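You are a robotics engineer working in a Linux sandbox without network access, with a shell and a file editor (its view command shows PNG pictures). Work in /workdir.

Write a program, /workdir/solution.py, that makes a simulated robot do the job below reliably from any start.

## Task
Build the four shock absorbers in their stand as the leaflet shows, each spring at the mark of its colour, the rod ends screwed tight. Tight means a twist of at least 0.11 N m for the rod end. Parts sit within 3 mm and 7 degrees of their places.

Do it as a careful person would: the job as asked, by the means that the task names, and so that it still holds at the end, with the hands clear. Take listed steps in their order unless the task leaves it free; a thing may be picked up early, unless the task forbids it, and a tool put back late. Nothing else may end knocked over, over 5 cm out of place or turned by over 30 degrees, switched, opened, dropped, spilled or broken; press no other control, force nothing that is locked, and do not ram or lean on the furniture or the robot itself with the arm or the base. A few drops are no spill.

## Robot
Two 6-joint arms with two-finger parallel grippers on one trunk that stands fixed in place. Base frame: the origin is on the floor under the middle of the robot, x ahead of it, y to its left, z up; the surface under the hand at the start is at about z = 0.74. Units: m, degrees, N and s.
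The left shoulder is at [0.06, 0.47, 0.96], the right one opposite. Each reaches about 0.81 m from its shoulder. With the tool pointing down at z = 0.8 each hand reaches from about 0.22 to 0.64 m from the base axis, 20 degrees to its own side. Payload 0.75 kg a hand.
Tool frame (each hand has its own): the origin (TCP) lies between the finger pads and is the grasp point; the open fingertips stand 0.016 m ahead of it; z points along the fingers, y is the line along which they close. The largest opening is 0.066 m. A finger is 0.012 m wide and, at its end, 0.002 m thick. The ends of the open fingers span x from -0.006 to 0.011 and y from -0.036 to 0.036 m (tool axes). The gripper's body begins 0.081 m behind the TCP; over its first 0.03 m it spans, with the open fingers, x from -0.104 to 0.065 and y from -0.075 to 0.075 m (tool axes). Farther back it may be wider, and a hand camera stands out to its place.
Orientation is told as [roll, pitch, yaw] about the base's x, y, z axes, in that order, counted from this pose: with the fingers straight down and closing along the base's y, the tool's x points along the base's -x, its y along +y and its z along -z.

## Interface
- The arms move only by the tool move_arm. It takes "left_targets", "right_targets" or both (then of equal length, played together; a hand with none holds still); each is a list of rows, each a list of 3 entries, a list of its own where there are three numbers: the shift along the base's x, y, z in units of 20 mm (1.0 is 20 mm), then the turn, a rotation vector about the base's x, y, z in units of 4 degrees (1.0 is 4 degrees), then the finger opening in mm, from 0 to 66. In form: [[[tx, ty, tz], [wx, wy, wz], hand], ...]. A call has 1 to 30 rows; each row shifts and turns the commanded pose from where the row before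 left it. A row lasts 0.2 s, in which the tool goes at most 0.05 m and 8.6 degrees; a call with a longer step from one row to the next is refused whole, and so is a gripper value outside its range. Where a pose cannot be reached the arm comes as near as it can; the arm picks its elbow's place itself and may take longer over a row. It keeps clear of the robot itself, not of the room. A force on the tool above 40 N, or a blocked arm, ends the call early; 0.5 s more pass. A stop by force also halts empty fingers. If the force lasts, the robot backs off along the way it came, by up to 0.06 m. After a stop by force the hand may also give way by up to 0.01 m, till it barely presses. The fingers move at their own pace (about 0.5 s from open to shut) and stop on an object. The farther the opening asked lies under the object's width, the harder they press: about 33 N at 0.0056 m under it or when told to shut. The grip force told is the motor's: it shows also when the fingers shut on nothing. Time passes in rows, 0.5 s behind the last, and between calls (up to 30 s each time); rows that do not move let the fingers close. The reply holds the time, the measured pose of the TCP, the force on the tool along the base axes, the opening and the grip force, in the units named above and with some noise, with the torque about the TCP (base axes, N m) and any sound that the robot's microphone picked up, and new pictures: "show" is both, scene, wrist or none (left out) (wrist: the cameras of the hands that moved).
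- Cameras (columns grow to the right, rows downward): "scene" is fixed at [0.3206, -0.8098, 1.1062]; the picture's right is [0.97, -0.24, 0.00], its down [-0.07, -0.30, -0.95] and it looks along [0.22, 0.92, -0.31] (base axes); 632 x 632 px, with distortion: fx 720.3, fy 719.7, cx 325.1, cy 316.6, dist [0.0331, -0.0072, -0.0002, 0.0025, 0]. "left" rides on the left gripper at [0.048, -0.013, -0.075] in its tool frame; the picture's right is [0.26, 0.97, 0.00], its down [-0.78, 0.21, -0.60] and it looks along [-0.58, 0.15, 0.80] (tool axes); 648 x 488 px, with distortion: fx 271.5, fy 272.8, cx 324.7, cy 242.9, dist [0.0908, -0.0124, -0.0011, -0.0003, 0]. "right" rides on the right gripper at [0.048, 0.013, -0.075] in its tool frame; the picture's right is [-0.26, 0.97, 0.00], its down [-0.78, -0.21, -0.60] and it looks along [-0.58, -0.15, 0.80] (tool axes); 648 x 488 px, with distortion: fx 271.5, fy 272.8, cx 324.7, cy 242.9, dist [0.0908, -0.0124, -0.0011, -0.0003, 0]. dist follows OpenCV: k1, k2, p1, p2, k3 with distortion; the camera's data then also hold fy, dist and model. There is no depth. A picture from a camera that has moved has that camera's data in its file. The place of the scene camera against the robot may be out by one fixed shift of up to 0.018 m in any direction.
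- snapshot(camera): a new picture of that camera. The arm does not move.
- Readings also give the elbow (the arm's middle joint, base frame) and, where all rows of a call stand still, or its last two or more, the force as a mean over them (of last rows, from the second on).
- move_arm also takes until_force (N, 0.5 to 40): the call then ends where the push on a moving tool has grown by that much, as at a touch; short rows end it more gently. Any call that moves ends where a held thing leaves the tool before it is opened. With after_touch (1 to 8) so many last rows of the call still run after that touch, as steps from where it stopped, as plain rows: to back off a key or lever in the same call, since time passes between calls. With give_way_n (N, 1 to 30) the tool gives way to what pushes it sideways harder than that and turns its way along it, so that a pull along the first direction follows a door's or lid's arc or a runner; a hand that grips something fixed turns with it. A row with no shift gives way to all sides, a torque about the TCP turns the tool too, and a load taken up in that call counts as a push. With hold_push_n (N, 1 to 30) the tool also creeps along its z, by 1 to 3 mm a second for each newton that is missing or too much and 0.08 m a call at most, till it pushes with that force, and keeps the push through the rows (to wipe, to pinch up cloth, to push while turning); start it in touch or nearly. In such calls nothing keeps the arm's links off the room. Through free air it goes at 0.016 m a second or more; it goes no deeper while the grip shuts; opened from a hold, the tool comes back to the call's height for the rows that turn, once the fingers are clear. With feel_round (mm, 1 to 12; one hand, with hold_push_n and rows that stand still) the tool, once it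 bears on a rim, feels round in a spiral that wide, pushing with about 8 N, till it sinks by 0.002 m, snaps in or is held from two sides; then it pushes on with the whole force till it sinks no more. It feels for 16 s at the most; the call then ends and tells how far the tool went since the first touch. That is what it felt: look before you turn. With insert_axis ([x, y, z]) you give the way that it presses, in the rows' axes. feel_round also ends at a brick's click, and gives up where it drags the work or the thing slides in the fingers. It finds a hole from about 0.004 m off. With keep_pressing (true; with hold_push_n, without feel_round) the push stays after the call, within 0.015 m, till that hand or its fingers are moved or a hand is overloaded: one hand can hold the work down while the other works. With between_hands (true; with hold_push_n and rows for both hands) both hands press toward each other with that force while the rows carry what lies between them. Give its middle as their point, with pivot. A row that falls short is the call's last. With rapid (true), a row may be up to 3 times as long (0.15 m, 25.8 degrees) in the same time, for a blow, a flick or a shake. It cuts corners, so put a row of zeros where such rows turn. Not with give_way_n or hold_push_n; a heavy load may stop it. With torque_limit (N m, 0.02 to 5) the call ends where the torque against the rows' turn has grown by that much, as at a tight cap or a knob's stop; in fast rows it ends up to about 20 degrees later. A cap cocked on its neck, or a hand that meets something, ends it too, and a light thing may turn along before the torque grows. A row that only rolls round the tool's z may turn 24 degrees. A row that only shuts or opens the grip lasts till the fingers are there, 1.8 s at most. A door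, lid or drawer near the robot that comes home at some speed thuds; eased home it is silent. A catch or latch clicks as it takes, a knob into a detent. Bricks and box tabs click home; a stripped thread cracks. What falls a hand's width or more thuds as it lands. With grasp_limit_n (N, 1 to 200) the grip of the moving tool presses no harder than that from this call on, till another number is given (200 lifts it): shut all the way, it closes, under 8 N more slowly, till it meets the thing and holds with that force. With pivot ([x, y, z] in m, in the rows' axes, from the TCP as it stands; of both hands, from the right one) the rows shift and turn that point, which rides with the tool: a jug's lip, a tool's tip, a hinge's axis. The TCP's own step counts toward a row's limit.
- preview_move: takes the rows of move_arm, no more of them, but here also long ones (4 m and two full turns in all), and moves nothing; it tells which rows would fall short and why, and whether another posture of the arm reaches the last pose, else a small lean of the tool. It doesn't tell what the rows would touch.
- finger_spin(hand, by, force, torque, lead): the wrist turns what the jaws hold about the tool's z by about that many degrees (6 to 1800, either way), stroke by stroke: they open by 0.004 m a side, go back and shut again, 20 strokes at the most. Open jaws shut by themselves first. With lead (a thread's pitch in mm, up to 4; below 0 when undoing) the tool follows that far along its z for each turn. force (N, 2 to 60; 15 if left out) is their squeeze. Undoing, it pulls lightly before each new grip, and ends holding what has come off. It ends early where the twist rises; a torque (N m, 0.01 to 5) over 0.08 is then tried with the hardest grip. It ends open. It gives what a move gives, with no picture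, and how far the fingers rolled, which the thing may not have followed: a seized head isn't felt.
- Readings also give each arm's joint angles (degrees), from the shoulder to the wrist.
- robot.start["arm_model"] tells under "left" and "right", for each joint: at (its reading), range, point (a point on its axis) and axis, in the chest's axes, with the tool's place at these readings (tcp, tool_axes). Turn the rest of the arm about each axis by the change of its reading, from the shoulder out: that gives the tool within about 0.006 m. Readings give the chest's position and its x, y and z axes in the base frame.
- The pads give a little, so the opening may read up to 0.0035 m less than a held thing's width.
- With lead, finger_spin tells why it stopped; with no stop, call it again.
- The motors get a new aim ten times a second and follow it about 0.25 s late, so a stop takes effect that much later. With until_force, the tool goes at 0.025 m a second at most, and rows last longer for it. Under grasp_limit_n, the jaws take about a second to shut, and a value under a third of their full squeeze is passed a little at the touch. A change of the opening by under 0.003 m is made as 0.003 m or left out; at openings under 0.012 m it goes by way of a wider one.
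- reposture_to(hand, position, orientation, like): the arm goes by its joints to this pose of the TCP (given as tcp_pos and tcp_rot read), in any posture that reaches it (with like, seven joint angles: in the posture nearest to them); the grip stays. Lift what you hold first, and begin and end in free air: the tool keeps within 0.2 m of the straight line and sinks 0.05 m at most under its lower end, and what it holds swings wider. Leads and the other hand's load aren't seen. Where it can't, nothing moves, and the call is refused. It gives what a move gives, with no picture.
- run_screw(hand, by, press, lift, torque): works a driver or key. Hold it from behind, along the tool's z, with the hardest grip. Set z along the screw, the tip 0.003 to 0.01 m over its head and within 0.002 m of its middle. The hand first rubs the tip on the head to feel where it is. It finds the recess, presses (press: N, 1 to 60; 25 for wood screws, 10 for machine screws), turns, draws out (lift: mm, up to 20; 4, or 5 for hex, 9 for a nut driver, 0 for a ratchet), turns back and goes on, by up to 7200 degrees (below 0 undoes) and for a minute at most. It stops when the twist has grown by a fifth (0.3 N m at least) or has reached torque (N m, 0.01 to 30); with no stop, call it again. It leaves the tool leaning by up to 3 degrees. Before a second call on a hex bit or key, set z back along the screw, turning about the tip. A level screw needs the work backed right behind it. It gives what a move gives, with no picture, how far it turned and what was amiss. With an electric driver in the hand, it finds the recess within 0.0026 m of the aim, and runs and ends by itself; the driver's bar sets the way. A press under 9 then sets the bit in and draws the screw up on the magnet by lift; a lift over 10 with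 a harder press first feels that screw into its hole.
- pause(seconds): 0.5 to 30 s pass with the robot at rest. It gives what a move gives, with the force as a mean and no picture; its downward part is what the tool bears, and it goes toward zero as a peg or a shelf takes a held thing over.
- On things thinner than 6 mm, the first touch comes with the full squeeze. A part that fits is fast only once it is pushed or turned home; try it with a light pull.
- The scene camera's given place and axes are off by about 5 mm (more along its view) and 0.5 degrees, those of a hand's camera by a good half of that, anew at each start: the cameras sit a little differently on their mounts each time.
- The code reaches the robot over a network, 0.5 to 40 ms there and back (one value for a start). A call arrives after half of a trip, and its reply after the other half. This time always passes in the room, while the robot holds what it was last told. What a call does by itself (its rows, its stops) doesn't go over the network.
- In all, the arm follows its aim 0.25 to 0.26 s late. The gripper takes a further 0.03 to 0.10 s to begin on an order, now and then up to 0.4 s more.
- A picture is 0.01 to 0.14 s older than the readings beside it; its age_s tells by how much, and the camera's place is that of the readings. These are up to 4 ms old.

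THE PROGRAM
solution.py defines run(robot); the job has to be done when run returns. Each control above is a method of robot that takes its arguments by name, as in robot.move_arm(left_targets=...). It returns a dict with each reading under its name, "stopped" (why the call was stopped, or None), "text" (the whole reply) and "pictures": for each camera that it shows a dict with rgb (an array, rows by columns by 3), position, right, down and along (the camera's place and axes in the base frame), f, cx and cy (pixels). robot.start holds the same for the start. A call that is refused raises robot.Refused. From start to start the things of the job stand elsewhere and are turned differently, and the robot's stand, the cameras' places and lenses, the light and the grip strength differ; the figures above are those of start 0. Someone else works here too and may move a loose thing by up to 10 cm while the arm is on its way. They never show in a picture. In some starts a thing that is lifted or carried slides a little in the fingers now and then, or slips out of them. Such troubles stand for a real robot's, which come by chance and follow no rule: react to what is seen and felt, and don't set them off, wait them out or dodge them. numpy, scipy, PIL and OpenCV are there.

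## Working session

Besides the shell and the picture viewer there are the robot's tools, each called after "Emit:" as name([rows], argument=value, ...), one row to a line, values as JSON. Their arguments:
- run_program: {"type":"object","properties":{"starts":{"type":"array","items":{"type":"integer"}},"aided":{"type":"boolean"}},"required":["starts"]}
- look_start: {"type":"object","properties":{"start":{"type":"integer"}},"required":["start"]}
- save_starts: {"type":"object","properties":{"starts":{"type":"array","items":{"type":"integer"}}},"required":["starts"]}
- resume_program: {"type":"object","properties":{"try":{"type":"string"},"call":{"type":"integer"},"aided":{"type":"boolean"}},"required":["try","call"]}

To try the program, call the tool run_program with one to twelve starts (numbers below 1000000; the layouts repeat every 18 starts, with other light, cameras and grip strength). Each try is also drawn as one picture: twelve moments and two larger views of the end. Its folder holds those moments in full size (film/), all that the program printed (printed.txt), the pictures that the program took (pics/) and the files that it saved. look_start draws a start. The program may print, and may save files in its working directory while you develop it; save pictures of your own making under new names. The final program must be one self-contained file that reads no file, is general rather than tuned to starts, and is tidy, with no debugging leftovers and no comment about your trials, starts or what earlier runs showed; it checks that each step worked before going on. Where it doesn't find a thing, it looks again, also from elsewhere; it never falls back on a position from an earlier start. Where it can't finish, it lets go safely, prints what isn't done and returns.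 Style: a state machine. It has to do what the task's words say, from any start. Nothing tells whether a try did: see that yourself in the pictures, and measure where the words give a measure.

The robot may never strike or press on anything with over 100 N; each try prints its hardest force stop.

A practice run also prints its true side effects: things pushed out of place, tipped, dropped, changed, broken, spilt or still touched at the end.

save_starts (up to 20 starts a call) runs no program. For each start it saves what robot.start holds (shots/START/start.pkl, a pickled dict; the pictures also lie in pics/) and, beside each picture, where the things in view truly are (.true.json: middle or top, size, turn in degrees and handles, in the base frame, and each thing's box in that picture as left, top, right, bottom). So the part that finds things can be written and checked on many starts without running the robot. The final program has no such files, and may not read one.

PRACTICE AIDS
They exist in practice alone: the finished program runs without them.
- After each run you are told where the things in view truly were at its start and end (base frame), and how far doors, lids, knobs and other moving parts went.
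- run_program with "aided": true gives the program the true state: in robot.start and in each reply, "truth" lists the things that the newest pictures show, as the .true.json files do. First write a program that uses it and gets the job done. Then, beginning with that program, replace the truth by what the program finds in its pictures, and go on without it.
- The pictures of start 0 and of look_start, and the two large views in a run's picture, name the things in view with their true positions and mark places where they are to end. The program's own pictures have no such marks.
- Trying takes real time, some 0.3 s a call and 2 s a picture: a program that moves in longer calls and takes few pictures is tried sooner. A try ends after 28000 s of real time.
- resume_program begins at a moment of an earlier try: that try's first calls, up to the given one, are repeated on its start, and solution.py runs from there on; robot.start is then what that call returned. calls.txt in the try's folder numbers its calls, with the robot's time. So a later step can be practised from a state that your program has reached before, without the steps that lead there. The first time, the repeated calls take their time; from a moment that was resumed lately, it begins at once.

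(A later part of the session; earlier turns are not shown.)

Emit:
run_program(starts=[108,109,110,111,112,113,114,115,116], aided=true)

```text
start 108: the program ran to its end; ended at 127 s after 35 calls; force stops 0; side effects: none; picture: runs/033_start108/film.png
truly, at the start (base frame, m): shock damper middle [0.489, 0.146, 0.766], turned -90.0 degrees; preload collar middle [0.389, 0.193, 0.753], turned -85.0 degrees; coil spring middle [0.572, -0.075, 0.778], turned -75.0 degrees; spring cup middle [0.386, 0.033, 0.756], turned 118.0 degrees; shock damper middle [0.489, 0.194, 0.766], turned -90.0 degrees; preload collar middle [0.561, 0.03, 0.753], turned 138.0 degrees; coil spring middle [0.552, -0.172, 0.778], turned -90.0 degrees; spring cup middle [0.354, -0.019, 0.756], turned -120.0 degrees; shock damper middle [0.489, 0.242, 0.766], turned -90.0 degrees; preload collar middle [0.393, 0.247, 0.753], turned 37.0 degrees; coil spring middle [0.552, -0.22, 0.778], turned -90.0 degrees; spring cup middle [0.622, -0.211, 0.756], turned -2.0 degrees; shock damper middle [0.489, 0.29, 0.766], turned -90.0 degrees; preload collar middle [0.372, 0.29, 0.753], turned -90.0 degrees; coil spring middle [0.525, -0.285, 0.778], turned 163.0 degrees; spring cup middle [0.478, -0.342, 0.747], turned -9.0 degrees
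truly, at the end (base frame, m): shock damper middle [0.489, 0.146, 0.766], turned -90.0 degrees; spring cup middle [0.386, 0.033, 0.756], turned 118.0 degrees; shock damper middle [0.489, 0.194, 0.766], turned -90.0 degrees; preload collar middle [0.561, 0.03, 0.753], turned 138.0 degrees; coil spring middle [0.552, -0.172, 0.778], turned -90.0 degrees; spring cup middle [0.354, -0.019, 0.756], turned -120.0 degrees; shock damper middle [0.489, 0.242, 0.766], turned -90.0 degrees; preload collar middle [0.393, 0.247, 0.753], turned 37.0 degrees; coil spring middle [0.552, -0.22, 0.778], turned -90.0 degrees; spring cup middle [0.622, -0.211, 0.756], turned -2.0 degrees; shock damper middle [0.489, 0.29, 0.766], turned -90.0 degrees; coil spring middle [0.525, -0.285, 0.778], turned 163.0 degrees; spring cup middle [0.478, -0.342, 0.747], turned -9.0 degrees; rod end middle [0.384, -0.066, 0.754], turned -25.0 degrees; rod end middle [0.369, -0.174, 0.754], turned -113.0 degrees; rod end middle [0.404, -0.236, 0.754], turned 29.0 degrees
[4, 4, 4, 4, 4]
nopick rod end [-115.6  -187.89    4.55]
nopick rod end [-101.78  -78.69    4.63]

start 109: the program ran to its end; ended at 117 s after 34 calls; force stops 0; side effects: none; picture: runs/033_start109/film.png
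truly, at the start (base frame, m): shock damper middle [0.489, 0.146, 0.766], turned -90.0 degrees; preload collar middle [0.588, -0.039, 0.753], turned -73.0 degrees; coil spring middle [0.589, -0.107, 0.778], turned -40.0 degrees; spring cup middle [0.352, -0.001, 0.756], turned 27.0 degrees; shock damper middle [0.489, 0.194, 0.766], turned -90.0 degrees; preload collar middle [0.377, 0.136, 0.753], turned -149.0 degrees; coil spring middle [0.53, -0.142, 0.778], turned -84.0 degrees; spring cup middle [0.37, 0.08, 0.756], turned 88.0 degrees; shock damper middle [0.489, 0.242, 0.766], turned -90.0 degrees; preload collar middle [0.372, 0.242, 0.753], turned -90.0 degrees; coil spring middle [0.58, -0.227, 0.778], turned 150.0 degrees; spring cup middle [0.495, -0.229, 0.756], turned -69.0 degrees; shock damper middle [0.489, 0.29, 0.766], turned -90.0 degrees; preload collar middle [0.41, 0.256, 0.753], turned 179.0 degrees; coil spring middle [0.595, -0.349, 0.769], turned -142.0 degrees; spring cup middle [0.333, -0.314, 0.747], turned 151.0 degrees
truly, at the end (base frame, m): shock damper middle [0.489, 0.146, 0.766], turned -90.0 degrees; preload collar middle [0.588, -0.039, 0.753], turned -73.0 degrees; coil spring middle [0.589, -0.107, 0.778], turned -40.0 degrees; spring cup middle [0.352, -0.001, 0.756], turned 27.0 degrees; shock damper middle [0.489, 0.194, 0.766], turned -90.0 degrees; preload collar middle [0.377, 0.136, 0.753], turned -149.0 degrees; coil spring middle [0.53, -0.142, 0.778], turned -84.0 degrees; spring cup middle [0.37, 0.08, 0.756], turned 88.0 degrees; shock damper middle [0.489, 0.242, 0.766], turned -90.0 degrees; preload collar middle [0.372, 0.242, 0.753], turned -90.0 degrees; coil spring middle [0.58, -0.227, 0.778],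 turned 150.0 degrees; spring cup middle [0.495, -0.229, 0.756], turned -69.0 degrees; shock damper middle [0.489, 0.29, 0.766], turned -90.0 degrees; preload collar middle [0.41, 0.256, 0.753], turned 179.0 degrees; coil spring middle [0.595, -0.349, 0.769], turned -142.0 degrees; spring cup middle [0.333, -0.314, 0.747], turned 151.0 degrees
[4, 4, 4, 4, 5]
nopick rod end [170.2  374.81  -3.44]
nopick rod end [ -69.32 -225.62    4.48]
nopick rod end [ -81.25 -388.33   -4.76]

start 110: the program ran to its end; ended at 119 s after 34 calls; force stops 0; side effects: none; picture: runs/033_start110/film.png
truly, at the start (base frame, m): shock damper middle [0.439, 0.146, 0.766], turned -90.0 degrees; preload collar middle [0.308, 0.012, 0.753], turned 11.0 degrees; coil spring middle [0.515, -0.042, 0.778], turned -107.0 degrees; spring cup middle [0.327, -0.094, 0.756], turned 4.0 degrees; shock damper middle [0.439, 0.194, 0.766], turned -90.0 degrees; preload collar middle [0.327, 0.116, 0.753], turned 14.0 degrees; coil spring middle [0.523, -0.102, 0.778], turned 124.0 degrees; spring cup middle [0.33, -0.135, 0.756], turned 120.0 degrees; shock damper middle [0.439, 0.242, 0.766], turned -90.0 degrees; preload collar middle [0.358, 0.246, 0.753], turned -42.0 degrees; coil spring middle [0.462, -0.21, 0.778], turned -129.0 degrees; spring cup middle [0.384, -0.225, 0.756], turned 57.0 degrees; shock damper middle [0.439, 0.29, 0.766], turned -90.0 degrees; preload collar middle [0.291, 0.271, 0.753], turned 79.0 degrees; coil spring middle [0.455, -0.314, 0.769], turned 5.0 degrees; spring cup middle [0.562, -0.314, 0.747], turned -42.0 degrees
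truly, at the end (base frame, m): shock damper middle [0.439, 0.146, 0.766], turned -90.0 degrees; preload collar middle [0.308, 0.012, 0.753], turned 11.0 degrees; coil spring middle [0.515, -0.042, 0.778], turned -107.0 degrees; spring cup middle [0.327, -0.094, 0.756], turned 4.0 degrees; shock damper middle [0.439, 0.194, 0.766], turned -90.0 degrees; preload collar middle [0.327, 0.116, 0.753], turned 14.0 degrees; coil spring middle [0.523, -0.102, 0.778], turned 124.0 degrees; spring cup middle [0.33, -0.135, 0.756], turned 120.0 degrees; shock damper middle [0.439, 0.242, 0.766], turned -90.0 degrees; preload collar middle [0.358, 0.246, 0.753], turned -42.0 degrees; coil spring middle [0.462, -0.21, 0.778], turned -129.0 degrees; spring cup middle [0.431, -0.156, 0.756], turned 65.0 degrees; shock damper middle [0.439, 0.29, 0.766], turned -90.0 degrees; preload collar middle [0.291, 0.271, 0.753], turned 79.0 degrees; coil spring middle [0.455, -0.314, 0.769], turned 5.0 degrees; spring cup middle [0.562, -0.314, 0.747], turned -42.0 degrees
[4, 4, 4, 4, 4]
nopick rod end [-116.28  -37.69    4.83]
nopick rod end [-112.14 -260.45    4.68]

start 111: the program ran to its end; ended at 134 s after 37 calls; force stops 0; side effects: none; picture: runs/033_start111/film.png
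truly, at the start (base frame, m): shock damper middle [0.439, 0.196, 0.766], turned -90.0 degrees; preload collar middle [0.528, -0.004, 0.753], turned -128.0 degrees; coil spring middle [0.459, -0.085, 0.778], turned 167.0 degrees; spring cup middle [0.324, 0.079, 0.756], turned 20.0 degrees; shock damper middle [0.439, 0.244, 0.766], turned -90.0 degrees; preload collar middle [0.292, 0.249, 0.753], turned -177.0 degrees; coil spring middle [0.525, -0.107, 0.778], turned -5.0 degrees; spring cup middle [0.367, 0.145, 0.756], turned -72.0 degrees; shock damper middle [0.439, 0.292, 0.766], turned -90.0 degrees; preload collar middle [0.322, 0.292, 0.753], turned -90.0 degrees; coil spring middle [0.502, -0.189, 0.778], turned 119.0 degrees; spring cup middle [0.422, -0.17, 0.756], turned -90.0 degrees; shock damper middle [0.439, 0.34, 0.766], turned -90.0 degrees; preload collar middle [0.292, 0.337, 0.753], turned 15.0 degrees; coil spring middle [0.456, -0.286, 0.769], turned -74.0 degrees; spring cup middle [0.371, -0.277, 0.747], turned -133.0 degrees
truly, at the end (base frame, m): shock damper middle [0.439, 0.196, 0.766], turned -90.0 degrees; preload collar middle [0.528, -0.004, 0.753], turned -128.0 degrees; coil spring middle [0.459, -0.085, 0.778], turned 167.0 degrees; spring cup middle [0.324, 0.079, 0.756], turned 20.0 degrees; shock damper middle [0.439, 0.244, 0.766], turned -90.0 degrees; coil spring middle [0.525, -0.107, 0.778], turned -5.0 degrees; spring cup middle [0.367, 0.145, 0.756], turned -72.0 degrees; shock damper middle [0.439, 0.292, 0.766], turned -90.0 degrees; preload collar middle [0.322, 0.292, 0.753], turned -90.0 degrees; coil spring middle [0.502, -0.189, 0.778], turned 119.0 degrees; spring cup middle [0.422, -0.17, 0.756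], turned -90.0 degrees; shock damper middle [0.439, 0.34, 0.766], turned -90.0 degrees; coil spring middle [0.456, -0.286, 0.769], turned -74.0 degrees; spring cup middle [0.371, -0.277, 0.747], turned -133.0 degrees; rod end middle [0.342, -0.074, 0.761], turned -90.0 degrees; rod end middle [0.312, -0.114, 0.754], turned -33.0 degrees
[4, 4, 4, 4, 4]
nopick rod end [-128.11 -277.66    4.41]

start 112: the program ran to its end; ended at 130 s after 37 calls; force stops 0; side effects: none; picture: runs/033_start112/film.png
truly, at the start (base frame, m): shock damper middle [0.489, 0.146, 0.766], turned -90.0 degrees; preload collar middle [0.352, -0.105, 0.753], turned 174.0 degrees; coil spring middle [0.575, -0.104, 0.778], turned -73.0 degrees; spring cup middle [0.406, -0.087, 0.756], turned -71.0 degrees; shock damper middle [0.489, 0.194, 0.766], turned -90.0 degrees; preload collar middle [0.365, 0.091, 0.753], turned -39.0 degrees; coil spring middle [0.552, -0.172, 0.778], turned -90.0 degrees; spring cup middle [0.579, 0.102, 0.756], turned -54.0 degrees; shock damper middle [0.489, 0.242, 0.766], turned -90.0 degrees; preload collar middle [0.372, 0.242, 0.753], turned -90.0 degrees; coil spring middle [0.606, -0.242, 0.778], turned -135.0 degrees; spring cup middle [0.472, -0.22, 0.756], turned -90.0 degrees; shock damper middle [0.489, 0.29, 0.766], turned -90.0 degrees; preload collar middle [0.372, 0.29, 0.753], turned -90.0 degrees; coil spring middle [0.516, -0.277, 0.778], turned -149.0 degrees; spring cup middle [0.437, -0.284, 0.756], turned -47.0 degrees
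truly, at the end (base frame, m): shock damper middle [0.489, 0.146, 0.766], turned -90.0 degrees; preload collar middle [0.352, -0.105, 0.753], turned 174.0 degrees; coil spring middle [0.575, -0.104, 0.778], turned -73.0 degrees; spring cup middle [0.406, -0.087, 0.756], turned -71.0 degrees; shock damper middle [0.489, 0.194, 0.766], turned -90.0 degrees; preload collar middle [0.365, 0.091, 0.753], turned -39.0 degrees; coil spring middle [0.552, -0.172, 0.778], turned -90.0 degrees; spring cup middle [0.579, 0.102, 0.756], turned -54.0 degrees; shock damper middle [0.489, 0.242, 0.766], turned -90.0 degrees; preload collar middle [0.372, 0.242, 0.753], turned -90.0 degrees; coil spring middle [0.606, -0.242, 0.778], turned -135.0 degrees; spring cup middle [0.472, -0.22, 0.756], turned -90.0 degrees; shock damper middle [0.489, 0.29, 0.766], turned -90.0 degrees; preload collar middle [0.372, 0.29, 0.753], turned -90.0 degrees; coil spring middle [0.516, -0.277, 0.778], turned -149.0 degrees; spring cup middle [0.437, -0.284, 0.756], turned -47.0 degrees
[4, 4, 4, 4, 4]
nopick rod end [ -90.23 -361.46   -4.63]

start 113: the program ran to its end; ended at 124 s after 33 calls; force stops 0; side effects: none; picture: runs/033_start113/film.png
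truly, at the start (base frame, m): shock damper middle [0.489, 0.146, 0.766], turned -90.0 degrees; preload collar middle [0.347, 0.011, 0.753], turned 39.0 degrees; coil spring middle [0.555, -0.007, 0.778], turned 174.0 degrees; spring cup middle [0.369, 0.075, 0.756], turned 42.0 degrees; shock damper middle [0.489, 0.194, 0.766], turned -90.0 degrees; preload collar middle [0.372, 0.194, 0.753], turned -90.0 degrees; coil spring middle [0.521, -0.145, 0.778], turned 30.0 degrees; spring cup middle [0.355, -0.053, 0.756], turned -42.0 degrees; shock damper middle [0.489, 0.242, 0.766], turned -90.0 degrees; preload collar middle [0.368, 0.281, 0.753], turned -87.0 degrees; coil spring middle [0.552, -0.22, 0.778], turned -90.0 degrees; spring cup middle [0.427, -0.246, 0.756], turned 126.0 degrees; shock damper middle [0.489, 0.29, 0.766], turned -90.0 degrees; preload collar middle [0.576, 0.257, 0.753], turned -65.0 degrees; coil spring middle [0.552, -0.268, 0.778], turned -90.0 degrees; spring cup middle [0.543, -0.355, 0.747], turned 20.0 degrees
truly, at the end (base frame, m): shock damper middle [0.489, 0.146, 0.766], turned -90.0 degrees; preload collar middle [0.347, 0.011, 0.753], turned 39.0 degrees; coil spring middle [0.555, -0.007, 0.778], turned 174.0 degrees; spring cup middle [0.369, 0.075, 0.756], turned 42.0 degrees; shock damper middle [0.489, 0.194, 0.766], turned -90.0 degrees; preload collar middle [0.372, 0.194, 0.753], turned -90.0 degrees; coil spring middle [0.521, -0.145, 0.778], turned 30.0 degrees; spring cup middle [0.355, -0.053, 0.756], turned -42.0 degrees; shock damper middle [0.489, 0.242, 0.766], turned -90.0 degrees; preload collar middle [0.368, 0.281, 0.753], turned -87.0 degrees; coil spring middle [0.552, -0.22, 0.778], turned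 -90.0 degrees; spring cup middle [0.427, -0.246, 0.756], turned 126.0 degrees; shock damper middle [0.489, 0.29, 0.766], turned -90.0 degrees; preload collar middle [0.576, 0.257, 0.753], turned -65.0 degrees; coil spring middle [0.552, -0.268, 0.778], turned -90.0 degrees; spring cup middle [0.543, -0.355, 0.747], turned 20.0 degrees
[4, 4, 4, 4, 4]
nopick rod end [-72.99 -62.54   4.51]
nopick rod end [-106.09 -250.87    4.5 ]
nopick rod end [-129.61 -180.44    4.61]

start 114: the program ran to its end; ended at 127 s after 35 calls; force stops 0; side effects: none; picture: runs/033_start114/film.png
truly, at the start (base frame, m): shock damper middle [0.489, 0.146, 0.766], turned -90.0 degrees; preload collar middle [0.583, -0.061, 0.753], turned -73.0 degrees; coil spring middle [0.552, -0.124, 0.778], turned -90.0 degrees; spring cup middle [0.578, 0.125, 0.756], turned 165.0 degrees; shock damper middle [0.489, 0.194, 0.766], turned -90.0 degrees; preload collar middle [0.359, 0.104, 0.753], turned 102.0 degrees; coil spring middle [0.578, -0.16, 0.778], turned -84.0 degrees; spring cup middle [0.346, -0.084, 0.756], turned -60.0 degrees; shock damper middle [0.489, 0.242, 0.766], turned -90.0 degrees; preload collar middle [0.402, 0.248, 0.753], turned 173.0 degrees; coil spring middle [0.552, -0.22, 0.778], turned -90.0 degrees; spring cup middle [0.639, -0.232, 0.75], turned 69.0 degrees; shock damper middle [0.489, 0.29, 0.766], turned -90.0 degrees; preload collar middle [0.372, 0.29, 0.753], turned -90.0 degrees; coil spring middle [0.589, -0.364, 0.769], turned -113.0 degrees; spring cup middle [0.533, -0.33, 0.747], turned -179.0 degrees
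truly, at the end (base frame, m): shock damper middle [0.489, 0.146, 0.766], turned -90.0 degrees; preload collar middle [0.583, -0.061, 0.753], turned -73.0 degrees; coil spring middle [0.552, -0.124, 0.778], turned -90.0 degrees; spring cup middle [0.578, 0.125, 0.756], turned 165.0 degrees; shock damper middle [0.489, 0.194, 0.766], turned -90.0 degrees; preload collar middle [0.359, 0.104, 0.753], turned 102.0 degrees; coil spring middle [0.578, -0.16, 0.778], turned -84.0 degrees; spring cup middle [0.346, -0.084, 0.756], turned -60.0 degrees; shock damper middle [0.489, 0.242, 0.766], turned -90.0 degrees; preload collar middle [0.402, 0.248, 0.753], turned 173.0 degrees; coil spring middle [0.552, -0.22, 0.778], turned -90.0 degrees; spring cup middle [0.639, -0.232, 0.75], turned 69.0 degrees; shock damper middle [0.489, 0.29, 0.766], turned -90.0 degrees; preload collar middle [0.372, 0.29, 0.753], turned -90.0 degrees; coil spring middle [0.589, -0.364, 0.769], turned -113.0 degrees; spring cup middle [0.533, -0.33, 0.747], turned -179.0 degrees
[4, 4, 4, 4, 4]
nopick cup [ 150.42 -247.73   -5.05]
nopick rod end [ -87.49 -153.83    4.63]
nopick rod end [ -76.66 -236.8     4.47]

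start 115: the program ran to its end; ended at 132 s after 36 calls; force stops 0; side effects: none; picture: runs/033_start115/film.png
truly, at the start (base frame, m): shock damper middle [0.439, 0.196, 0.766], turned -90.0 degrees; preload collar middle [0.326, 0.078, 0.753], turned 66.0 degrees; coil spring middle [0.527, -0.012, 0.778], turned 58.0 degrees; spring cup middle [0.34, 0.183, 0.756], turned 74.0 degrees; shock damper middle [0.439, 0.244, 0.766], turned -90.0 degrees; preload collar middle [0.526, 0.084, 0.753], turned 119.0 degrees; coil spring middle [0.462, -0.116, 0.778], turned -94.0 degrees; spring cup middle [0.351, -0.031, 0.756], turned -100.0 degrees; shock damper middle [0.439, 0.292, 0.766], turned -90.0 degrees; preload collar middle [0.299, 0.34, 0.753], turned -78.0 degrees; coil spring middle [0.539, -0.166, 0.778], turned -62.0 degrees; spring cup middle [0.459, -0.183, 0.756], turned 147.0 degrees; shock damper middle [0.439, 0.34, 0.766], turned -90.0 degrees; preload collar middle [0.339, 0.338, 0.753], turned 3.0 degrees; coil spring middle [0.562, -0.258, 0.769], turned 8.0 degrees; spring cup middle [0.372, -0.253, 0.75], turned -152.0 degrees
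truly, at the end (base frame, m): shock damper middle [0.439, 0.196, 0.766], turned -90.0 degrees; preload collar middle [0.326, 0.078, 0.753], turned 66.0 degrees; coil spring middle [0.527, -0.012, 0.778], turned 58.0 degrees; spring cup middle [0.34, 0.183, 0.756], turned 74.0 degrees; shock damper middle [0.439, 0.244, 0.766], turned -90.0 degrees; preload collar middle [0.526, 0.084, 0.753], turned 119.0 degrees; coil spring middle [0.462, -0.116, 0.778], turned -94.0 degrees; spring cup middle [0.351, -0.031, 0.756], turned -100.0 degrees; coil spring middle [0.539, -0.166, 0.778], turned -62.0 degrees; spring cup middle [0.459, -0.183, 0.756], turned 147.0 degrees; shock damper middle [0.439, 0.34, 0.766], turned -90.0 degrees; coil spring middle [0.562, -0.258, 0.769], turned 8.0 degrees; spring cup middle [0.372, -0.253, 0.75], turned -152.0 degrees; rod end middle [0.302, -0.081, 0.754], turned -15.0 degrees; rod end middle [0.375, -0.104, 0.754], turned 75.0 degrees; rod end middle [0.38, -0.16, 0.754], turned 34.0 degrees
[4, 4, 4, 4, 5]
nopick rod end [-30.87 289.66   5.65]

start 116: the program ran to its end; ended at 126 s after 36 calls; force stops 0; side effects: none; picture: runs/033_start116/film.png
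truly, at the start (base frame, m): shock damper middle [0.489, 0.146, 0.766], turned -90.0 degrees; preload collar middle [0.566, 0.002, 0.753], turned -111.0 degrees; coil spring middle [0.51, -0.124, 0.778], turned -9.0 degrees; spring cup middle [0.37, 0.043, 0.756], turned -24.0 degrees; shock damper middle [0.489, 0.194, 0.766], turned -90.0 degrees; preload collar middle [0.362, 0.088, 0.753], turned 91.0 degrees; coil spring middle [0.583, -0.18, 0.778], turned -38.0 degrees; spring cup middle [0.565, -0.075, 0.756], turned 25.0 degrees; shock damper middle [0.489, 0.242, 0.766], turned -90.0 degrees; preload collar middle [0.372, 0.242, 0.753], turned -90.0 degrees; coil spring middle [0.583, -0.226, 0.778], turned -153.0 degrees; spring cup middle [0.444, -0.219, 0.756], turned 57.0 degrees; shock damper middle [0.489, 0.29, 0.766], turned -90.0 degrees; preload collar middle [0.372, 0.29, 0.753], turned -90.0 degrees; coil spring middle [0.523, -0.249, 0.778], turned -127.0 degrees; spring cup middle [0.524, -0.359, 0.747], turned -104.0 degrees
truly, at the end (base frame, m): shock damper middle [0.489, 0.146, 0.766], turned -90.0 degrees; preload collar middle [0.566, 0.002, 0.753], turned -111.0 degrees; coil spring middle [0.51, -0.124, 0.778], turned -9.0 degrees; spring cup middle [0.37, 0.043, 0.756], turned -24.0 degrees; preload collar middle [0.362, 0.088, 0.753], turned 91.0 degrees; coil spring middle [0.583, -0.18, 0.778], turned -38.0 degrees; spring cup middle [0.565, -0.075, 0.756], turned 25.0 degrees; shock damper middle [0.489, 0.242, 0.766], turned -90.0 degrees; preload collar middle [0.372, 0.242, 0.753], turned -90.0 degrees; coil spring middle [0.583, -0.226, 0.778], turned -153.0 degrees; spring cup middle [0.444, -0.219, 0.756], turned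 57.0 degrees; shock damper middle [0.489, 0.29, 0.766], turned -90.0 degrees; preload collar middle [0.372, 0.29, 0.753], turned -90.0 degrees; coil spring middle [0.523, -0.249, 0.778], turned -127.0 degrees; spring cup middle [0.524, -0.359, 0.747], turned -104.0 degrees; rod end middle [0.339, -0.047, 0.754], turned 151.0 degrees
[4, 4, 4, 4, 4]
nopick rod end [ -78.11 -243.46    4.54]
```

Emit:
run_program(starts=[117,118,119,120,121,122,123,124,125], aided=true)

```text
start 117: the program ran to its end; ended at 118 s after 34 calls; force stops 0; side effects: none; picture: runs/034_start117/film.png
truly, at the start (base frame, m): shock damper middle [0.489, 0.146, 0.766], turned -90.0 degrees; preload collar middle [0.39, -0.092, 0.753], turned -174.0 degrees; coil spring middle [0.572, -0.044, 0.778], turned 38.0 degrees; spring cup middle [0.352, -0.05, 0.756], turned -169.0 degrees; shock damper middle [0.489, 0.194, 0.766], turned -90.0 degrees; preload collar middle [0.374, 0.021, 0.753], turned 27.0 degrees; coil spring middle [0.573, -0.147, 0.778], turned 75.0 degrees; spring cup middle [0.461, -0.156, 0.756], turned -6.0 degrees; shock damper middle [0.489, 0.242, 0.766], turned -90.0 degrees; preload collar middle [0.372, 0.242, 0.753], turned -90.0 degrees; coil spring middle [0.595, -0.222, 0.778], turned 84.0 degrees; spring cup middle [0.472, -0.22, 0.756], turned -90.0 degrees; shock damper middle [0.489, 0.29, 0.766], turned -90.0 degrees; preload collar middle [0.372, 0.29, 0.753], turned -90.0 degrees; coil spring middle [0.526, -0.33, 0.751], turned -180.0 degrees; spring cup middle [0.345, -0.345, 0.747], turned -27.0 degrees
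truly, at the end (base frame, m): shock damper middle [0.489, 0.146, 0.766], turned -90.0 degrees; preload collar middle [0.39, -0.092, 0.753], turned -174.0 degrees; coil spring middle [0.572, -0.044, 0.778], turned 38.0 degrees; spring cup middle [0.352, -0.05, 0.756], turned -169.0 degrees; shock damper middle [0.489, 0.194, 0.766], turned -90.0 degrees; preload collar middle [0.374, 0.021, 0.753], turned 27.0 degrees; coil spring middle [0.573, -0.147, 0.778], turned 75.0 degrees; spring cup middle [0.461, -0.156, 0.756], turned -6.0 degrees; shock damper middle [0.489, 0.242, 0.766], turned -90.0 degrees; preload collar middle [0.372, 0.242, 0.753], turned -90.0 degrees; coil spring middle [0.595, -0.222, 0.778], turned 84.0 degrees; spring cup middle [0.472, -0.22, 0.756], turned -90.0 degrees; shock damper middle [0.489, 0.29, 0.766], turned -90.0 degrees; preload collar middle [0.372, 0.29, 0.753], turned -90.0 degrees; coil spring middle [0.526, -0.33, 0.751], turned -180.0 degrees; spring cup middle [0.345, -0.345, 0.747], turned -27.0 degrees
[4, 4, 3, 4, 4]
nopick rod end [ -32.02 -198.7     4.85]
nopick rod end [-148.08 -233.86    4.59]
nopick rod end [-146.04 -132.33    4.53]

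start 118: the program ran to its end; ended at 126 s after 36 calls; force stops 0; side effects: none; picture: runs/034_start118/film.png
truly, at the start (base frame, m): shock damper middle [0.439, 0.146, 0.766], turned -90.0 degrees; preload collar middle [0.329, -0.039, 0.753], turned -104.0 degrees; coil spring middle [0.54, -0.13, 0.778], turned -36.0 degrees; spring cup middle [0.312, -0.139, 0.756], turned 98.0 degrees; shock damper middle [0.439, 0.194, 0.766], turned -90.0 degrees; preload collar middle [0.364, 0.071, 0.753], turned 34.0 degrees; coil spring middle [0.496, -0.146, 0.778], turned -177.0 degrees; spring cup middle [0.307, 0.028, 0.756], turned 158.0 degrees; shock damper middle [0.439, 0.242, 0.766], turned -90.0 degrees; preload collar middle [0.322, 0.242, 0.753], turned -90.0 degrees; coil spring middle [0.46, -0.244, 0.778], turned -83.0 degrees; spring cup middle [0.309, -0.235, 0.756], turned -22.0 degrees; shock damper middle [0.439, 0.29, 0.766], turned -90.0 degrees; preload collar middle [0.343, 0.284, 0.753], turned -74.0 degrees; coil spring middle [0.562, -0.261, 0.778], turned 79.0 degrees; spring cup middle [0.424, -0.312, 0.747], turned 82.0 degrees
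truly, at the end (base frame, m): shock damper middle [0.439, 0.146, 0.766], turned -90.0 degrees; preload collar middle [0.329, -0.039, 0.753], turned -104.0 degrees; coil spring middle [0.54, -0.13, 0.778], turned -36.0 degrees; spring cup middle [0.312, -0.139, 0.756], turned 98.0 degrees; shock damper middle [0.439, 0.194, 0.766], turned -90.0 degrees; preload collar middle [0.364, 0.071, 0.753], turned 34.0 degrees; coil spring middle [0.496, -0.146, 0.778], turned -177.0 degrees; spring cup middle [0.307, 0.028, 0.756], turned 158.0 degrees; shock damper middle [0.439, 0.242, 0.766], turned -90.0 degrees; preload collar middle [0.322, 0.242, 0.753], turned -90.0 degrees; coil spring middle [0.46, -0.244, 0.778], turned -83.0 degrees; spring cup middle [0.309, -0.235, 0.756], turned -22.0 degrees; shock damper middle [0.439, 0.29, 0.766], turned -90.0 degrees; preload collar middle [0.343, 0.284, 0.753], turned -74.0 degrees; coil spring middle [0.562, -0.261, 0.778], turned 79.0 degrees; spring cup middle [0.424, -0.312, 0.747], turned 82.0 degrees
[4, 4, 3, 4, 4]
nopick rod end [ -48.27 -230.3     4.66]

start 119: the program ran to its end; ended at 126 s after 35 calls; force stops 0; side effects: none; picture: runs/034_start119/film.png
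truly, at the start (base frame, m): shock damper middle [0.439, 0.146, 0.766], turned -90.0 degrees; preload collar middle [0.302, 0.063, 0.753], turned 141.0 degrees; coil spring middle [0.523, -0.15, 0.778], turned 162.0 degrees; spring cup middle [0.536, 0.029, 0.756], turned -35.0 degrees; shock damper middle [0.439, 0.194, 0.766], turned -90.0 degrees; preload collar middle [0.353, -0.023, 0.753], turned 54.0 degrees; coil spring middle [0.453, -0.171, 0.778], turned -136.0 degrees; spring cup middle [0.392, -0.172, 0.756], turned -120.0 degrees; shock damper middle [0.439, 0.242, 0.766], turned -90.0 degrees; preload collar middle [0.322, 0.242, 0.753], turned -90.0 degrees; coil spring middle [0.502, -0.22, 0.778], turned -90.0 degrees; spring cup middle [0.547, -0.221, 0.756], turned -93.0 degrees; shock damper middle [0.439, 0.29, 0.766], turned -90.0 degrees; preload collar middle [0.295, 0.286, 0.753], turned 19.0 degrees; coil spring middle [0.415, -0.362, 0.769], turned -37.0 degrees; spring cup middle [0.328, -0.313, 0.747], turned 27.0 degrees
truly, at the end (base frame, m): shock damper middle [0.439, 0.146, 0.766], turned -90.0 degrees; preload collar middle [0.302, 0.063, 0.753], turned 141.0 degrees; coil spring middle [0.523, -0.15, 0.778], turned 162.0 degrees; spring cup middle [0.536, 0.029, 0.756], turned -35.0 degrees; shock damper middle [0.439, 0.194, 0.766], turned -90.0 degrees; preload collar middle [0.353, -0.023, 0.753], turned 54.0 degrees; coil spring middle [0.453, -0.171, 0.778], turned -136.0 degrees; spring cup middle [0.392, -0.172, 0.756], turned -120.0 degrees; shock damper middle [0.439, 0.242, 0.766], turned -90.0 degrees; preload collar middle [0.322, 0.242, 0.753], turned -90.0 degrees; coil spring middle [0.502, -0.22, 0.778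], turned -90.0 degrees; spring cup middle [0.547, -0.221, 0.756], turned -93.0 degrees; shock damper middle [0.439, 0.29, 0.766], turned -90.0 degrees; preload collar middle [0.295, 0.286, 0.753], turned 19.0 degrees; coil spring middle [0.415, -0.362, 0.769], turned -37.0 degrees; spring cup middle [0.328, -0.313, 0.747], turned 27.0 degrees
[4, 4, 4, 4, 5]
nopick rod end [-123.02 -118.84    4.59]
nopick rod end [ -29.76 -316.52   -4.29]

start 120: the program ran to its end; ended at 132 s after 36 calls; force stops 0; side effects: none; picture: runs/034_start120/film.png
truly, at the start (base frame, m): shock damper middle [0.439, 0.196, 0.766], turned -90.0 degrees; preload collar middle [0.307, -0.09, 0.753], turned -32.0 degrees; coil spring middle [0.529, 0.006, 0.778], turned 16.0 degrees; spring cup middle [0.298, -0.012, 0.756], turned 67.0 degrees; shock damper middle [0.439, 0.244, 0.766], turned -90.0 degrees; preload collar middle [0.314, 0.153, 0.753], turned 51.0 degrees; coil spring middle [0.495, -0.096, 0.778], turned -113.0 degrees; spring cup middle [0.441, -0.098, 0.756], turned 83.0 degrees; shock damper middle [0.439, 0.292, 0.766], turned -90.0 degrees; preload collar middle [0.339, 0.299, 0.753], turned -100.0 degrees; coil spring middle [0.502, -0.17, 0.778], turned -90.0 degrees; spring cup middle [0.542, -0.173, 0.756], turned -19.0 degrees; shock damper middle [0.439, 0.34, 0.766], turned -90.0 degrees; preload collar middle [0.322, 0.34, 0.753], turned -90.0 degrees; coil spring middle [0.472, -0.209, 0.778], turned 1.0 degrees; spring cup middle [0.332, -0.223, 0.756], turned -14.0 degrees
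truly, at the end (base frame, m): shock damper middle [0.439, 0.196, 0.766], turned -90.0 degrees; preload collar middle [0.307, -0.09, 0.753], turned -32.0 degrees; coil spring middle [0.529, 0.006, 0.778], turned 16.0 degrees; spring cup middle [0.298, -0.012, 0.756], turned 67.0 degrees; shock damper middle [0.439, 0.244, 0.766], turned -90.0 degrees; preload collar middle [0.314, 0.153, 0.753], turned 51.0 degrees; coil spring middle [0.495, -0.096, 0.778], turned -113.0 degrees; spring cup middle [0.441, -0.098, 0.756], turned 83.0 degrees; shock damper middle [0.439, 0.292, 0.766], turned -90.0 degrees; preload collar middle [0.339, 0.299, 0.753], turned -100.0 degrees; coil spring middle [0.502, -0.17, 0.778], turned -90.0 degrees; spring cup middle [0.542, -0.173, 0.756], turned -19.0 degrees; shock damper middle [0.439, 0.34, 0.766], turned -90.0 degrees; preload collar middle [0.322, 0.34, 0.753], turned -90.0 degrees; coil spring middle [0.472, -0.209, 0.778], turned 1.0 degrees; spring cup middle [0.332, -0.223, 0.756], turned -14.0 degrees
[4, 4, 4, 4, 4]
nopick rod end [ -63.88 -178.82    4.58]

start 121: the program ran to its end; ended at 116 s after 34 calls; force stops 0; side effects: none; picture: runs/034_start121/film.png
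truly, at the start (base frame, m): shock damper middle [0.439, 0.146, 0.766], turned -90.0 degrees; preload collar middle [0.525, -0.012, 0.753], turned 28.0 degrees; coil spring middle [0.502, -0.124, 0.778], turned -90.0 degrees; spring cup middle [0.526, -0.065, 0.756], turned 95.0 degrees; shock damper middle [0.439, 0.194, 0.766], turned -90.0 degrees; preload collar middle [0.307, 0.105, 0.753], turned 47.0 degrees; coil spring middle [0.536, -0.174, 0.778], turned -128.0 degrees; spring cup middle [0.52, 0.054, 0.756], turned 31.0 degrees; shock damper middle [0.439, 0.242, 0.766], turned -90.0 degrees; preload collar middle [0.308, 0.242, 0.753], turned -14.0 degrees; coil spring middle [0.611, -0.231, 0.751], turned -85.0 degrees; spring cup middle [0.377, -0.209, 0.756], turned 41.0 degrees; shock damper middle [0.439, 0.29, 0.766], turned -90.0 degrees; preload collar middle [0.339, 0.288, 0.753], turned 0.0 degrees; coil spring middle [0.525, -0.322, 0.769], turned 21.0 degrees; spring cup middle [0.445, -0.313, 0.747], turned -36.0 degrees
truly, at the end (base frame, m): shock damper middle [0.439, 0.146, 0.766], turned -90.0 degrees; preload collar middle [0.525, -0.012, 0.753], turned 28.0 degrees; coil spring middle [0.502, -0.124, 0.778], turned -90.0 degrees; spring cup middle [0.526, -0.065, 0.756], turned 95.0 degrees; shock damper middle [0.439, 0.194, 0.766], turned -90.0 degrees; preload collar middle [0.307, 0.105, 0.753], turned 47.0 degrees; coil spring middle [0.536, -0.174, 0.778], turned -128.0 degrees; spring cup middle [0.52, 0.054, 0.756], turned 31.0 degrees; shock damper middle [0.439, 0.242, 0.766], turned -90.0 degrees; preload collar middle [0.308, 0.242, 0.753], turned -14.0 degrees; coil spring middle [0.611, -0.231, 0.751], turned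 -85.0 degrees; spring cup middle [0.377, -0.209, 0.756], turned 41.0 degrees; shock damper middle [0.439, 0.29, 0.766], turned -90.0 degrees; preload collar middle [0.339, 0.288, 0.753], turned 0.0 degrees; coil spring middle [0.525, -0.322, 0.769], turned 21.0 degrees; spring cup middle [0.445, -0.313, 0.747], turned -36.0 degrees
[4, 4, 3, 4, 4]
nopick rod end [ -77.93 -157.94    4.41]
nopick rod end [-130.16 -255.67    4.62]

start 122: the program ran to its end; ended at 121 s after 34 calls; force stops 0; side effects: none; picture: runs/034_start122/film.png
truly, at the start (base frame, m): shock damper middle [0.489, 0.146, 0.766], turned -90.0 degrees; preload collar middle [0.578, -0.003, 0.753], turned 4.0 degrees; coil spring middle [0.574, -0.056, 0.778], turned 22.0 degrees; spring cup middle [0.402, 0.061, 0.756], turned 31.0 degrees; shock damper middle [0.489, 0.194, 0.766], turned -90.0 degrees; preload collar middle [0.359, 0.123, 0.753], turned 149.0 degrees; coil spring middle [0.531, -0.121, 0.778], turned 17.0 degrees; spring cup middle [0.577, -0.137, 0.756], turned -130.0 degrees; shock damper middle [0.489, 0.242, 0.766], turned -90.0 degrees; preload collar middle [0.392, 0.24, 0.753], turned -23.0 degrees; coil spring middle [0.571, -0.239, 0.778], turned -72.0 degrees; spring cup middle [0.343, -0.215, 0.756], turned 85.0 degrees; shock damper middle [0.489, 0.29, 0.766], turned -90.0 degrees; preload collar middle [0.372, 0.29, 0.753], turned -90.0 degrees; coil spring middle [0.621, -0.269, 0.778], turned -135.0 degrees; spring cup middle [0.425, -0.258, 0.756], turned -23.0 degrees
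truly, at the end (base frame, m): shock damper middle [0.489, 0.146, 0.766], turned -90.0 degrees; preload collar middle [0.578, -0.003, 0.753], turned 4.0 degrees; coil spring middle [0.574, -0.056, 0.778], turned 22.0 degrees; spring cup middle [0.402, 0.061, 0.756], turned 31.0 degrees; shock damper middle [0.489, 0.194, 0.766], turned -90.0 degrees; preload collar middle [0.359, 0.123, 0.753], turned 149.0 degrees; coil spring middle [0.531, -0.121, 0.778], turned 17.0 degrees; spring cup middle [0.577, -0.137, 0.756], turned -130.0 degrees; shock damper middle [0.489, 0.242, 0.766], turned -90.0 degrees; preload collar middle [0.392, 0.24, 0.753], turned -23.0 degrees; coil spring middle [0.571, -0.239, 0.778], turned -72.0 degrees; spring cup middle [0.343, -0.215, 0.756], turned 85.0 degrees; shock damper middle [0.489, 0.29, 0.766], turned -90.0 degrees; preload collar middle [0.372, 0.29, 0.753], turned -90.0 degrees; coil spring middle [0.621, -0.269, 0.778], turned -135.0 degrees; spring cup middle [0.425, -0.258, 0.756], turned -23.0 degrees
[4, 5, 3, 4, 5]
nopick rod end [-37.7  287.16   5.86]
nopick rod end [ -70.71 -164.95    4.46]

start 123: the program ran to its end; ended at 129 s after 35 calls; force stops 0; side effects: none; picture: runs/034_start123/film.png
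truly, at the start (base frame, m): shock damper middle [0.439, 0.146, 0.766], turned -90.0 degrees; preload collar middle [0.302, 0.034, 0.753], turned 55.0 degrees; coil spring middle [0.538, -0.131, 0.778], turned 164.0 degrees; spring cup middle [0.363, 0.056, 0.756], turned 118.0 degrees; shock damper middle [0.439, 0.194, 0.766], turned -90.0 degrees; preload collar middle [0.526, 0.186, 0.753], turned 110.0 degrees; coil spring middle [0.454, -0.157, 0.778], turned 176.0 degrees; spring cup middle [0.302, -0.142, 0.756], turned -68.0 degrees; shock damper middle [0.439, 0.242, 0.766], turned -90.0 degrees; preload collar middle [0.322, 0.242, 0.753], turned -90.0 degrees; coil spring middle [0.485, -0.231, 0.778], turned -40.0 degrees; spring cup middle [0.381, -0.218, 0.756], turned 45.0 degrees; shock damper middle [0.439, 0.29, 0.766], turned -90.0 degrees; preload collar middle [0.322, 0.29, 0.753], turned -90.0 degrees; coil spring middle [0.559, -0.25, 0.778], turned 173.0 degrees; spring cup middle [0.556, -0.308, 0.747], turned 145.0 degrees
truly, at the end (base frame, m): shock damper middle [0.439, 0.146, 0.766], turned -90.0 degrees; preload collar middle [0.302, 0.034, 0.753], turned 55.0 degrees; coil spring middle [0.538, -0.131, 0.778], turned 164.0 degrees; spring cup middle [0.363, 0.056, 0.756], turned 118.0 degrees; shock damper middle [0.439, 0.194, 0.766], turned -90.0 degrees; preload collar middle [0.526, 0.186, 0.753], turned 110.0 degrees; coil spring middle [0.454, -0.157, 0.778], turned 176.0 degrees; spring cup middle [0.302, -0.142, 0.756], turned -68.0 degrees; shock damper middle [0.439, 0.242, 0.766], turned -90.0 degrees; preload collar middle [0.322, 0.242, 0.753], turned -90.0 degrees; coil spring middle [0.485, -0.231, 0.778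], turned -40.0 degrees; spring cup middle [0.381, -0.218, 0.756], turned 45.0 degrees; shock damper middle [0.439, 0.29, 0.766], turned -90.0 degrees; preload collar middle [0.322, 0.29, 0.753], turned -90.0 degrees; coil spring middle [0.559, -0.25, 0.778], turned 173.0 degrees; spring cup middle [0.556, -0.308, 0.747], turned 145.0 degrees
[4, 4, 4, 4, 4]
nopick rod end [-79.79 -80.92   4.5 ]
nopick rod end [ -37.07 -339.25   -4.37]

start 124: the program ran to its end; ended at 114 s after 34 calls; force stops 0; side effects: none; picture: runs/034_start124/film.png
truly, at the start (base frame, m): shock damper middle [0.489, 0.196, 0.766], turned -90.0 degrees; preload collar middle [0.575, 0.183, 0.753], turned -110.0 degrees; coil spring middle [0.552, -0.074, 0.778], turned -90.0 degrees; spring cup middle [0.399, -0.028, 0.756], turned 47.0 degrees; shock damper middle [0.489, 0.244, 0.766], turned -90.0 degrees; preload collar middle [0.403, 0.136, 0.753], turned 27.0 degrees; coil spring middle [0.542, -0.14, 0.778], turned 90.0 degrees; spring cup middle [0.415, 0.092, 0.756], turned -69.0 degrees; shock damper middle [0.489, 0.292, 0.766], turned -90.0 degrees; preload collar middle [0.372, 0.292, 0.753], turned -90.0 degrees; coil spring middle [0.552, -0.192, 0.778], turned -73.0 degrees; spring cup middle [0.472, -0.17, 0.756], turned -90.0 degrees; shock damper middle [0.489, 0.34, 0.766], turned -90.0 degrees; preload collar middle [0.372, 0.34, 0.753], turned -90.0 degrees; coil spring middle [0.51, -0.321, 0.769], turned -138.0 degrees; spring cup middle [0.431, -0.358, 0.747], turned 45.0 degrees
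truly, at the end (base frame, m): shock damper middle [0.489, 0.196, 0.766], turned -90.0 degrees; preload collar middle [0.575, 0.183, 0.753], turned -110.0 degrees; coil spring middle [0.552, -0.074, 0.778], turned -90.0 degrees; spring cup middle [0.399, -0.028, 0.756], turned 47.0 degrees; shock damper middle [0.489, 0.244, 0.766], turned -90.0 degrees; preload collar middle [0.403, 0.136, 0.753], turned 27.0 degrees; coil spring middle [0.644, -0.122, 0.752], turned 7.0 degrees; spring cup middle [0.415, 0.092, 0.756], turned -69.0 degrees; shock damper middle [0.489, 0.292, 0.766], turned -90.0 degrees; coil spring middle [0.552, -0.192, 0.778], turned -73.0 degrees; spring cup middle [0.472, -0.17, 0.756], turned -90.0 degrees; shock damper middle [0.489, 0.34, 0.766], turned -90.0 degrees; preload collar middle [0.372, 0.34, 0.753], turned -90.0 degrees; coil spring middle [0.51, -0.321, 0.769], turned -138.0 degrees; spring cup middle [0.431, -0.358, 0.747], turned 45.0 degrees; rod end middle [0.341, -0.021, 0.754], turned 114.0 degrees
[4, 5, 3, 3, 4]
nopick rod end [ -45.83 -186.95    4.77]
nopick rod end [-154.11 -237.47    4.68]
nopick rod end [-137.39 -298.66    0.92]

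start 125: the program ran to its end; ended at 133 s after 35 calls; force stops 0; side effects: none; picture: runs/034_start125/film.png
truly, at the start (base frame, m): shock damper middle [0.489, 0.146, 0.766], turned -90.0 degrees; preload collar middle [0.388, -0.043, 0.753], turned 144.0 degrees; coil spring middle [0.589, -0.082, 0.778], turned 171.0 degrees; spring cup middle [0.391, 0.186, 0.756], turned -79.0 degrees; shock damper middle [0.489, 0.194, 0.766], turned -90.0 degrees; preload collar middle [0.592, 0.115, 0.753], turned 165.0 degrees; coil spring middle [0.536, -0.137, 0.778], turned 75.0 degrees; spring cup middle [0.353, -0.127, 0.756], turned 48.0 degrees; shock damper middle [0.489, 0.242, 0.766], turned -90.0 degrees; preload collar middle [0.372, 0.242, 0.753], turned -90.0 degrees; coil spring middle [0.515, -0.226, 0.778], turned -77.0 degrees; spring cup middle [0.611, -0.227, 0.756], turned -88.0 degrees; shock damper middle [0.489, 0.29, 0.766], turned -90.0 degrees; preload collar middle [0.372, 0.29, 0.753], turned -90.0 degrees; coil spring middle [0.64, -0.325, 0.769], turned 91.0 degrees; spring cup middle [0.349, -0.272, 0.756], turned 127.0 degrees
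truly, at the end (base frame, m): shock damper middle [0.489, 0.146, 0.766], turned -90.0 degrees; preload collar middle [0.388, -0.043, 0.753], turned 144.0 degrees; coil spring middle [0.589, -0.082, 0.778], turned 171.0 degrees; spring cup middle [0.391, 0.186, 0.756], turned -79.0 degrees; shock damper middle [0.489, 0.194, 0.766], turned -90.0 degrees; preload collar middle [0.592, 0.115, 0.753], turned 165.0 degrees; coil spring middle [0.536, -0.137, 0.778], turned 75.0 degrees; spring cup middle [0.353, -0.127, 0.756], turned 48.0 degrees; shock damper middle [0.489, 0.242, 0.766], turned -90.0 degrees; preload collar middle [0.372, 0.242, 0.753], turned -90.0 degrees; coil spring middle [0.515, -0.226, 0.778], turned -77.0 degrees; spring cup middle [0.611, -0.227, 0.756], turned -88.0 degrees; shock damper middle [0.489, 0.29, 0.766], turned -90.0 degrees; preload collar middle [0.372, 0.29, 0.753], turned -90.0 degrees; coil spring middle [0.64, -0.325, 0.769], turned 91.0 degrees; spring cup middle [0.349, -0.272, 0.756], turned 127.0 degrees
[4, 4, 4, 4, 4]
nopick rod end [ -83.6  -116.98    4.67]
nopick rod end [ -61.4  -282.56    4.55]
```

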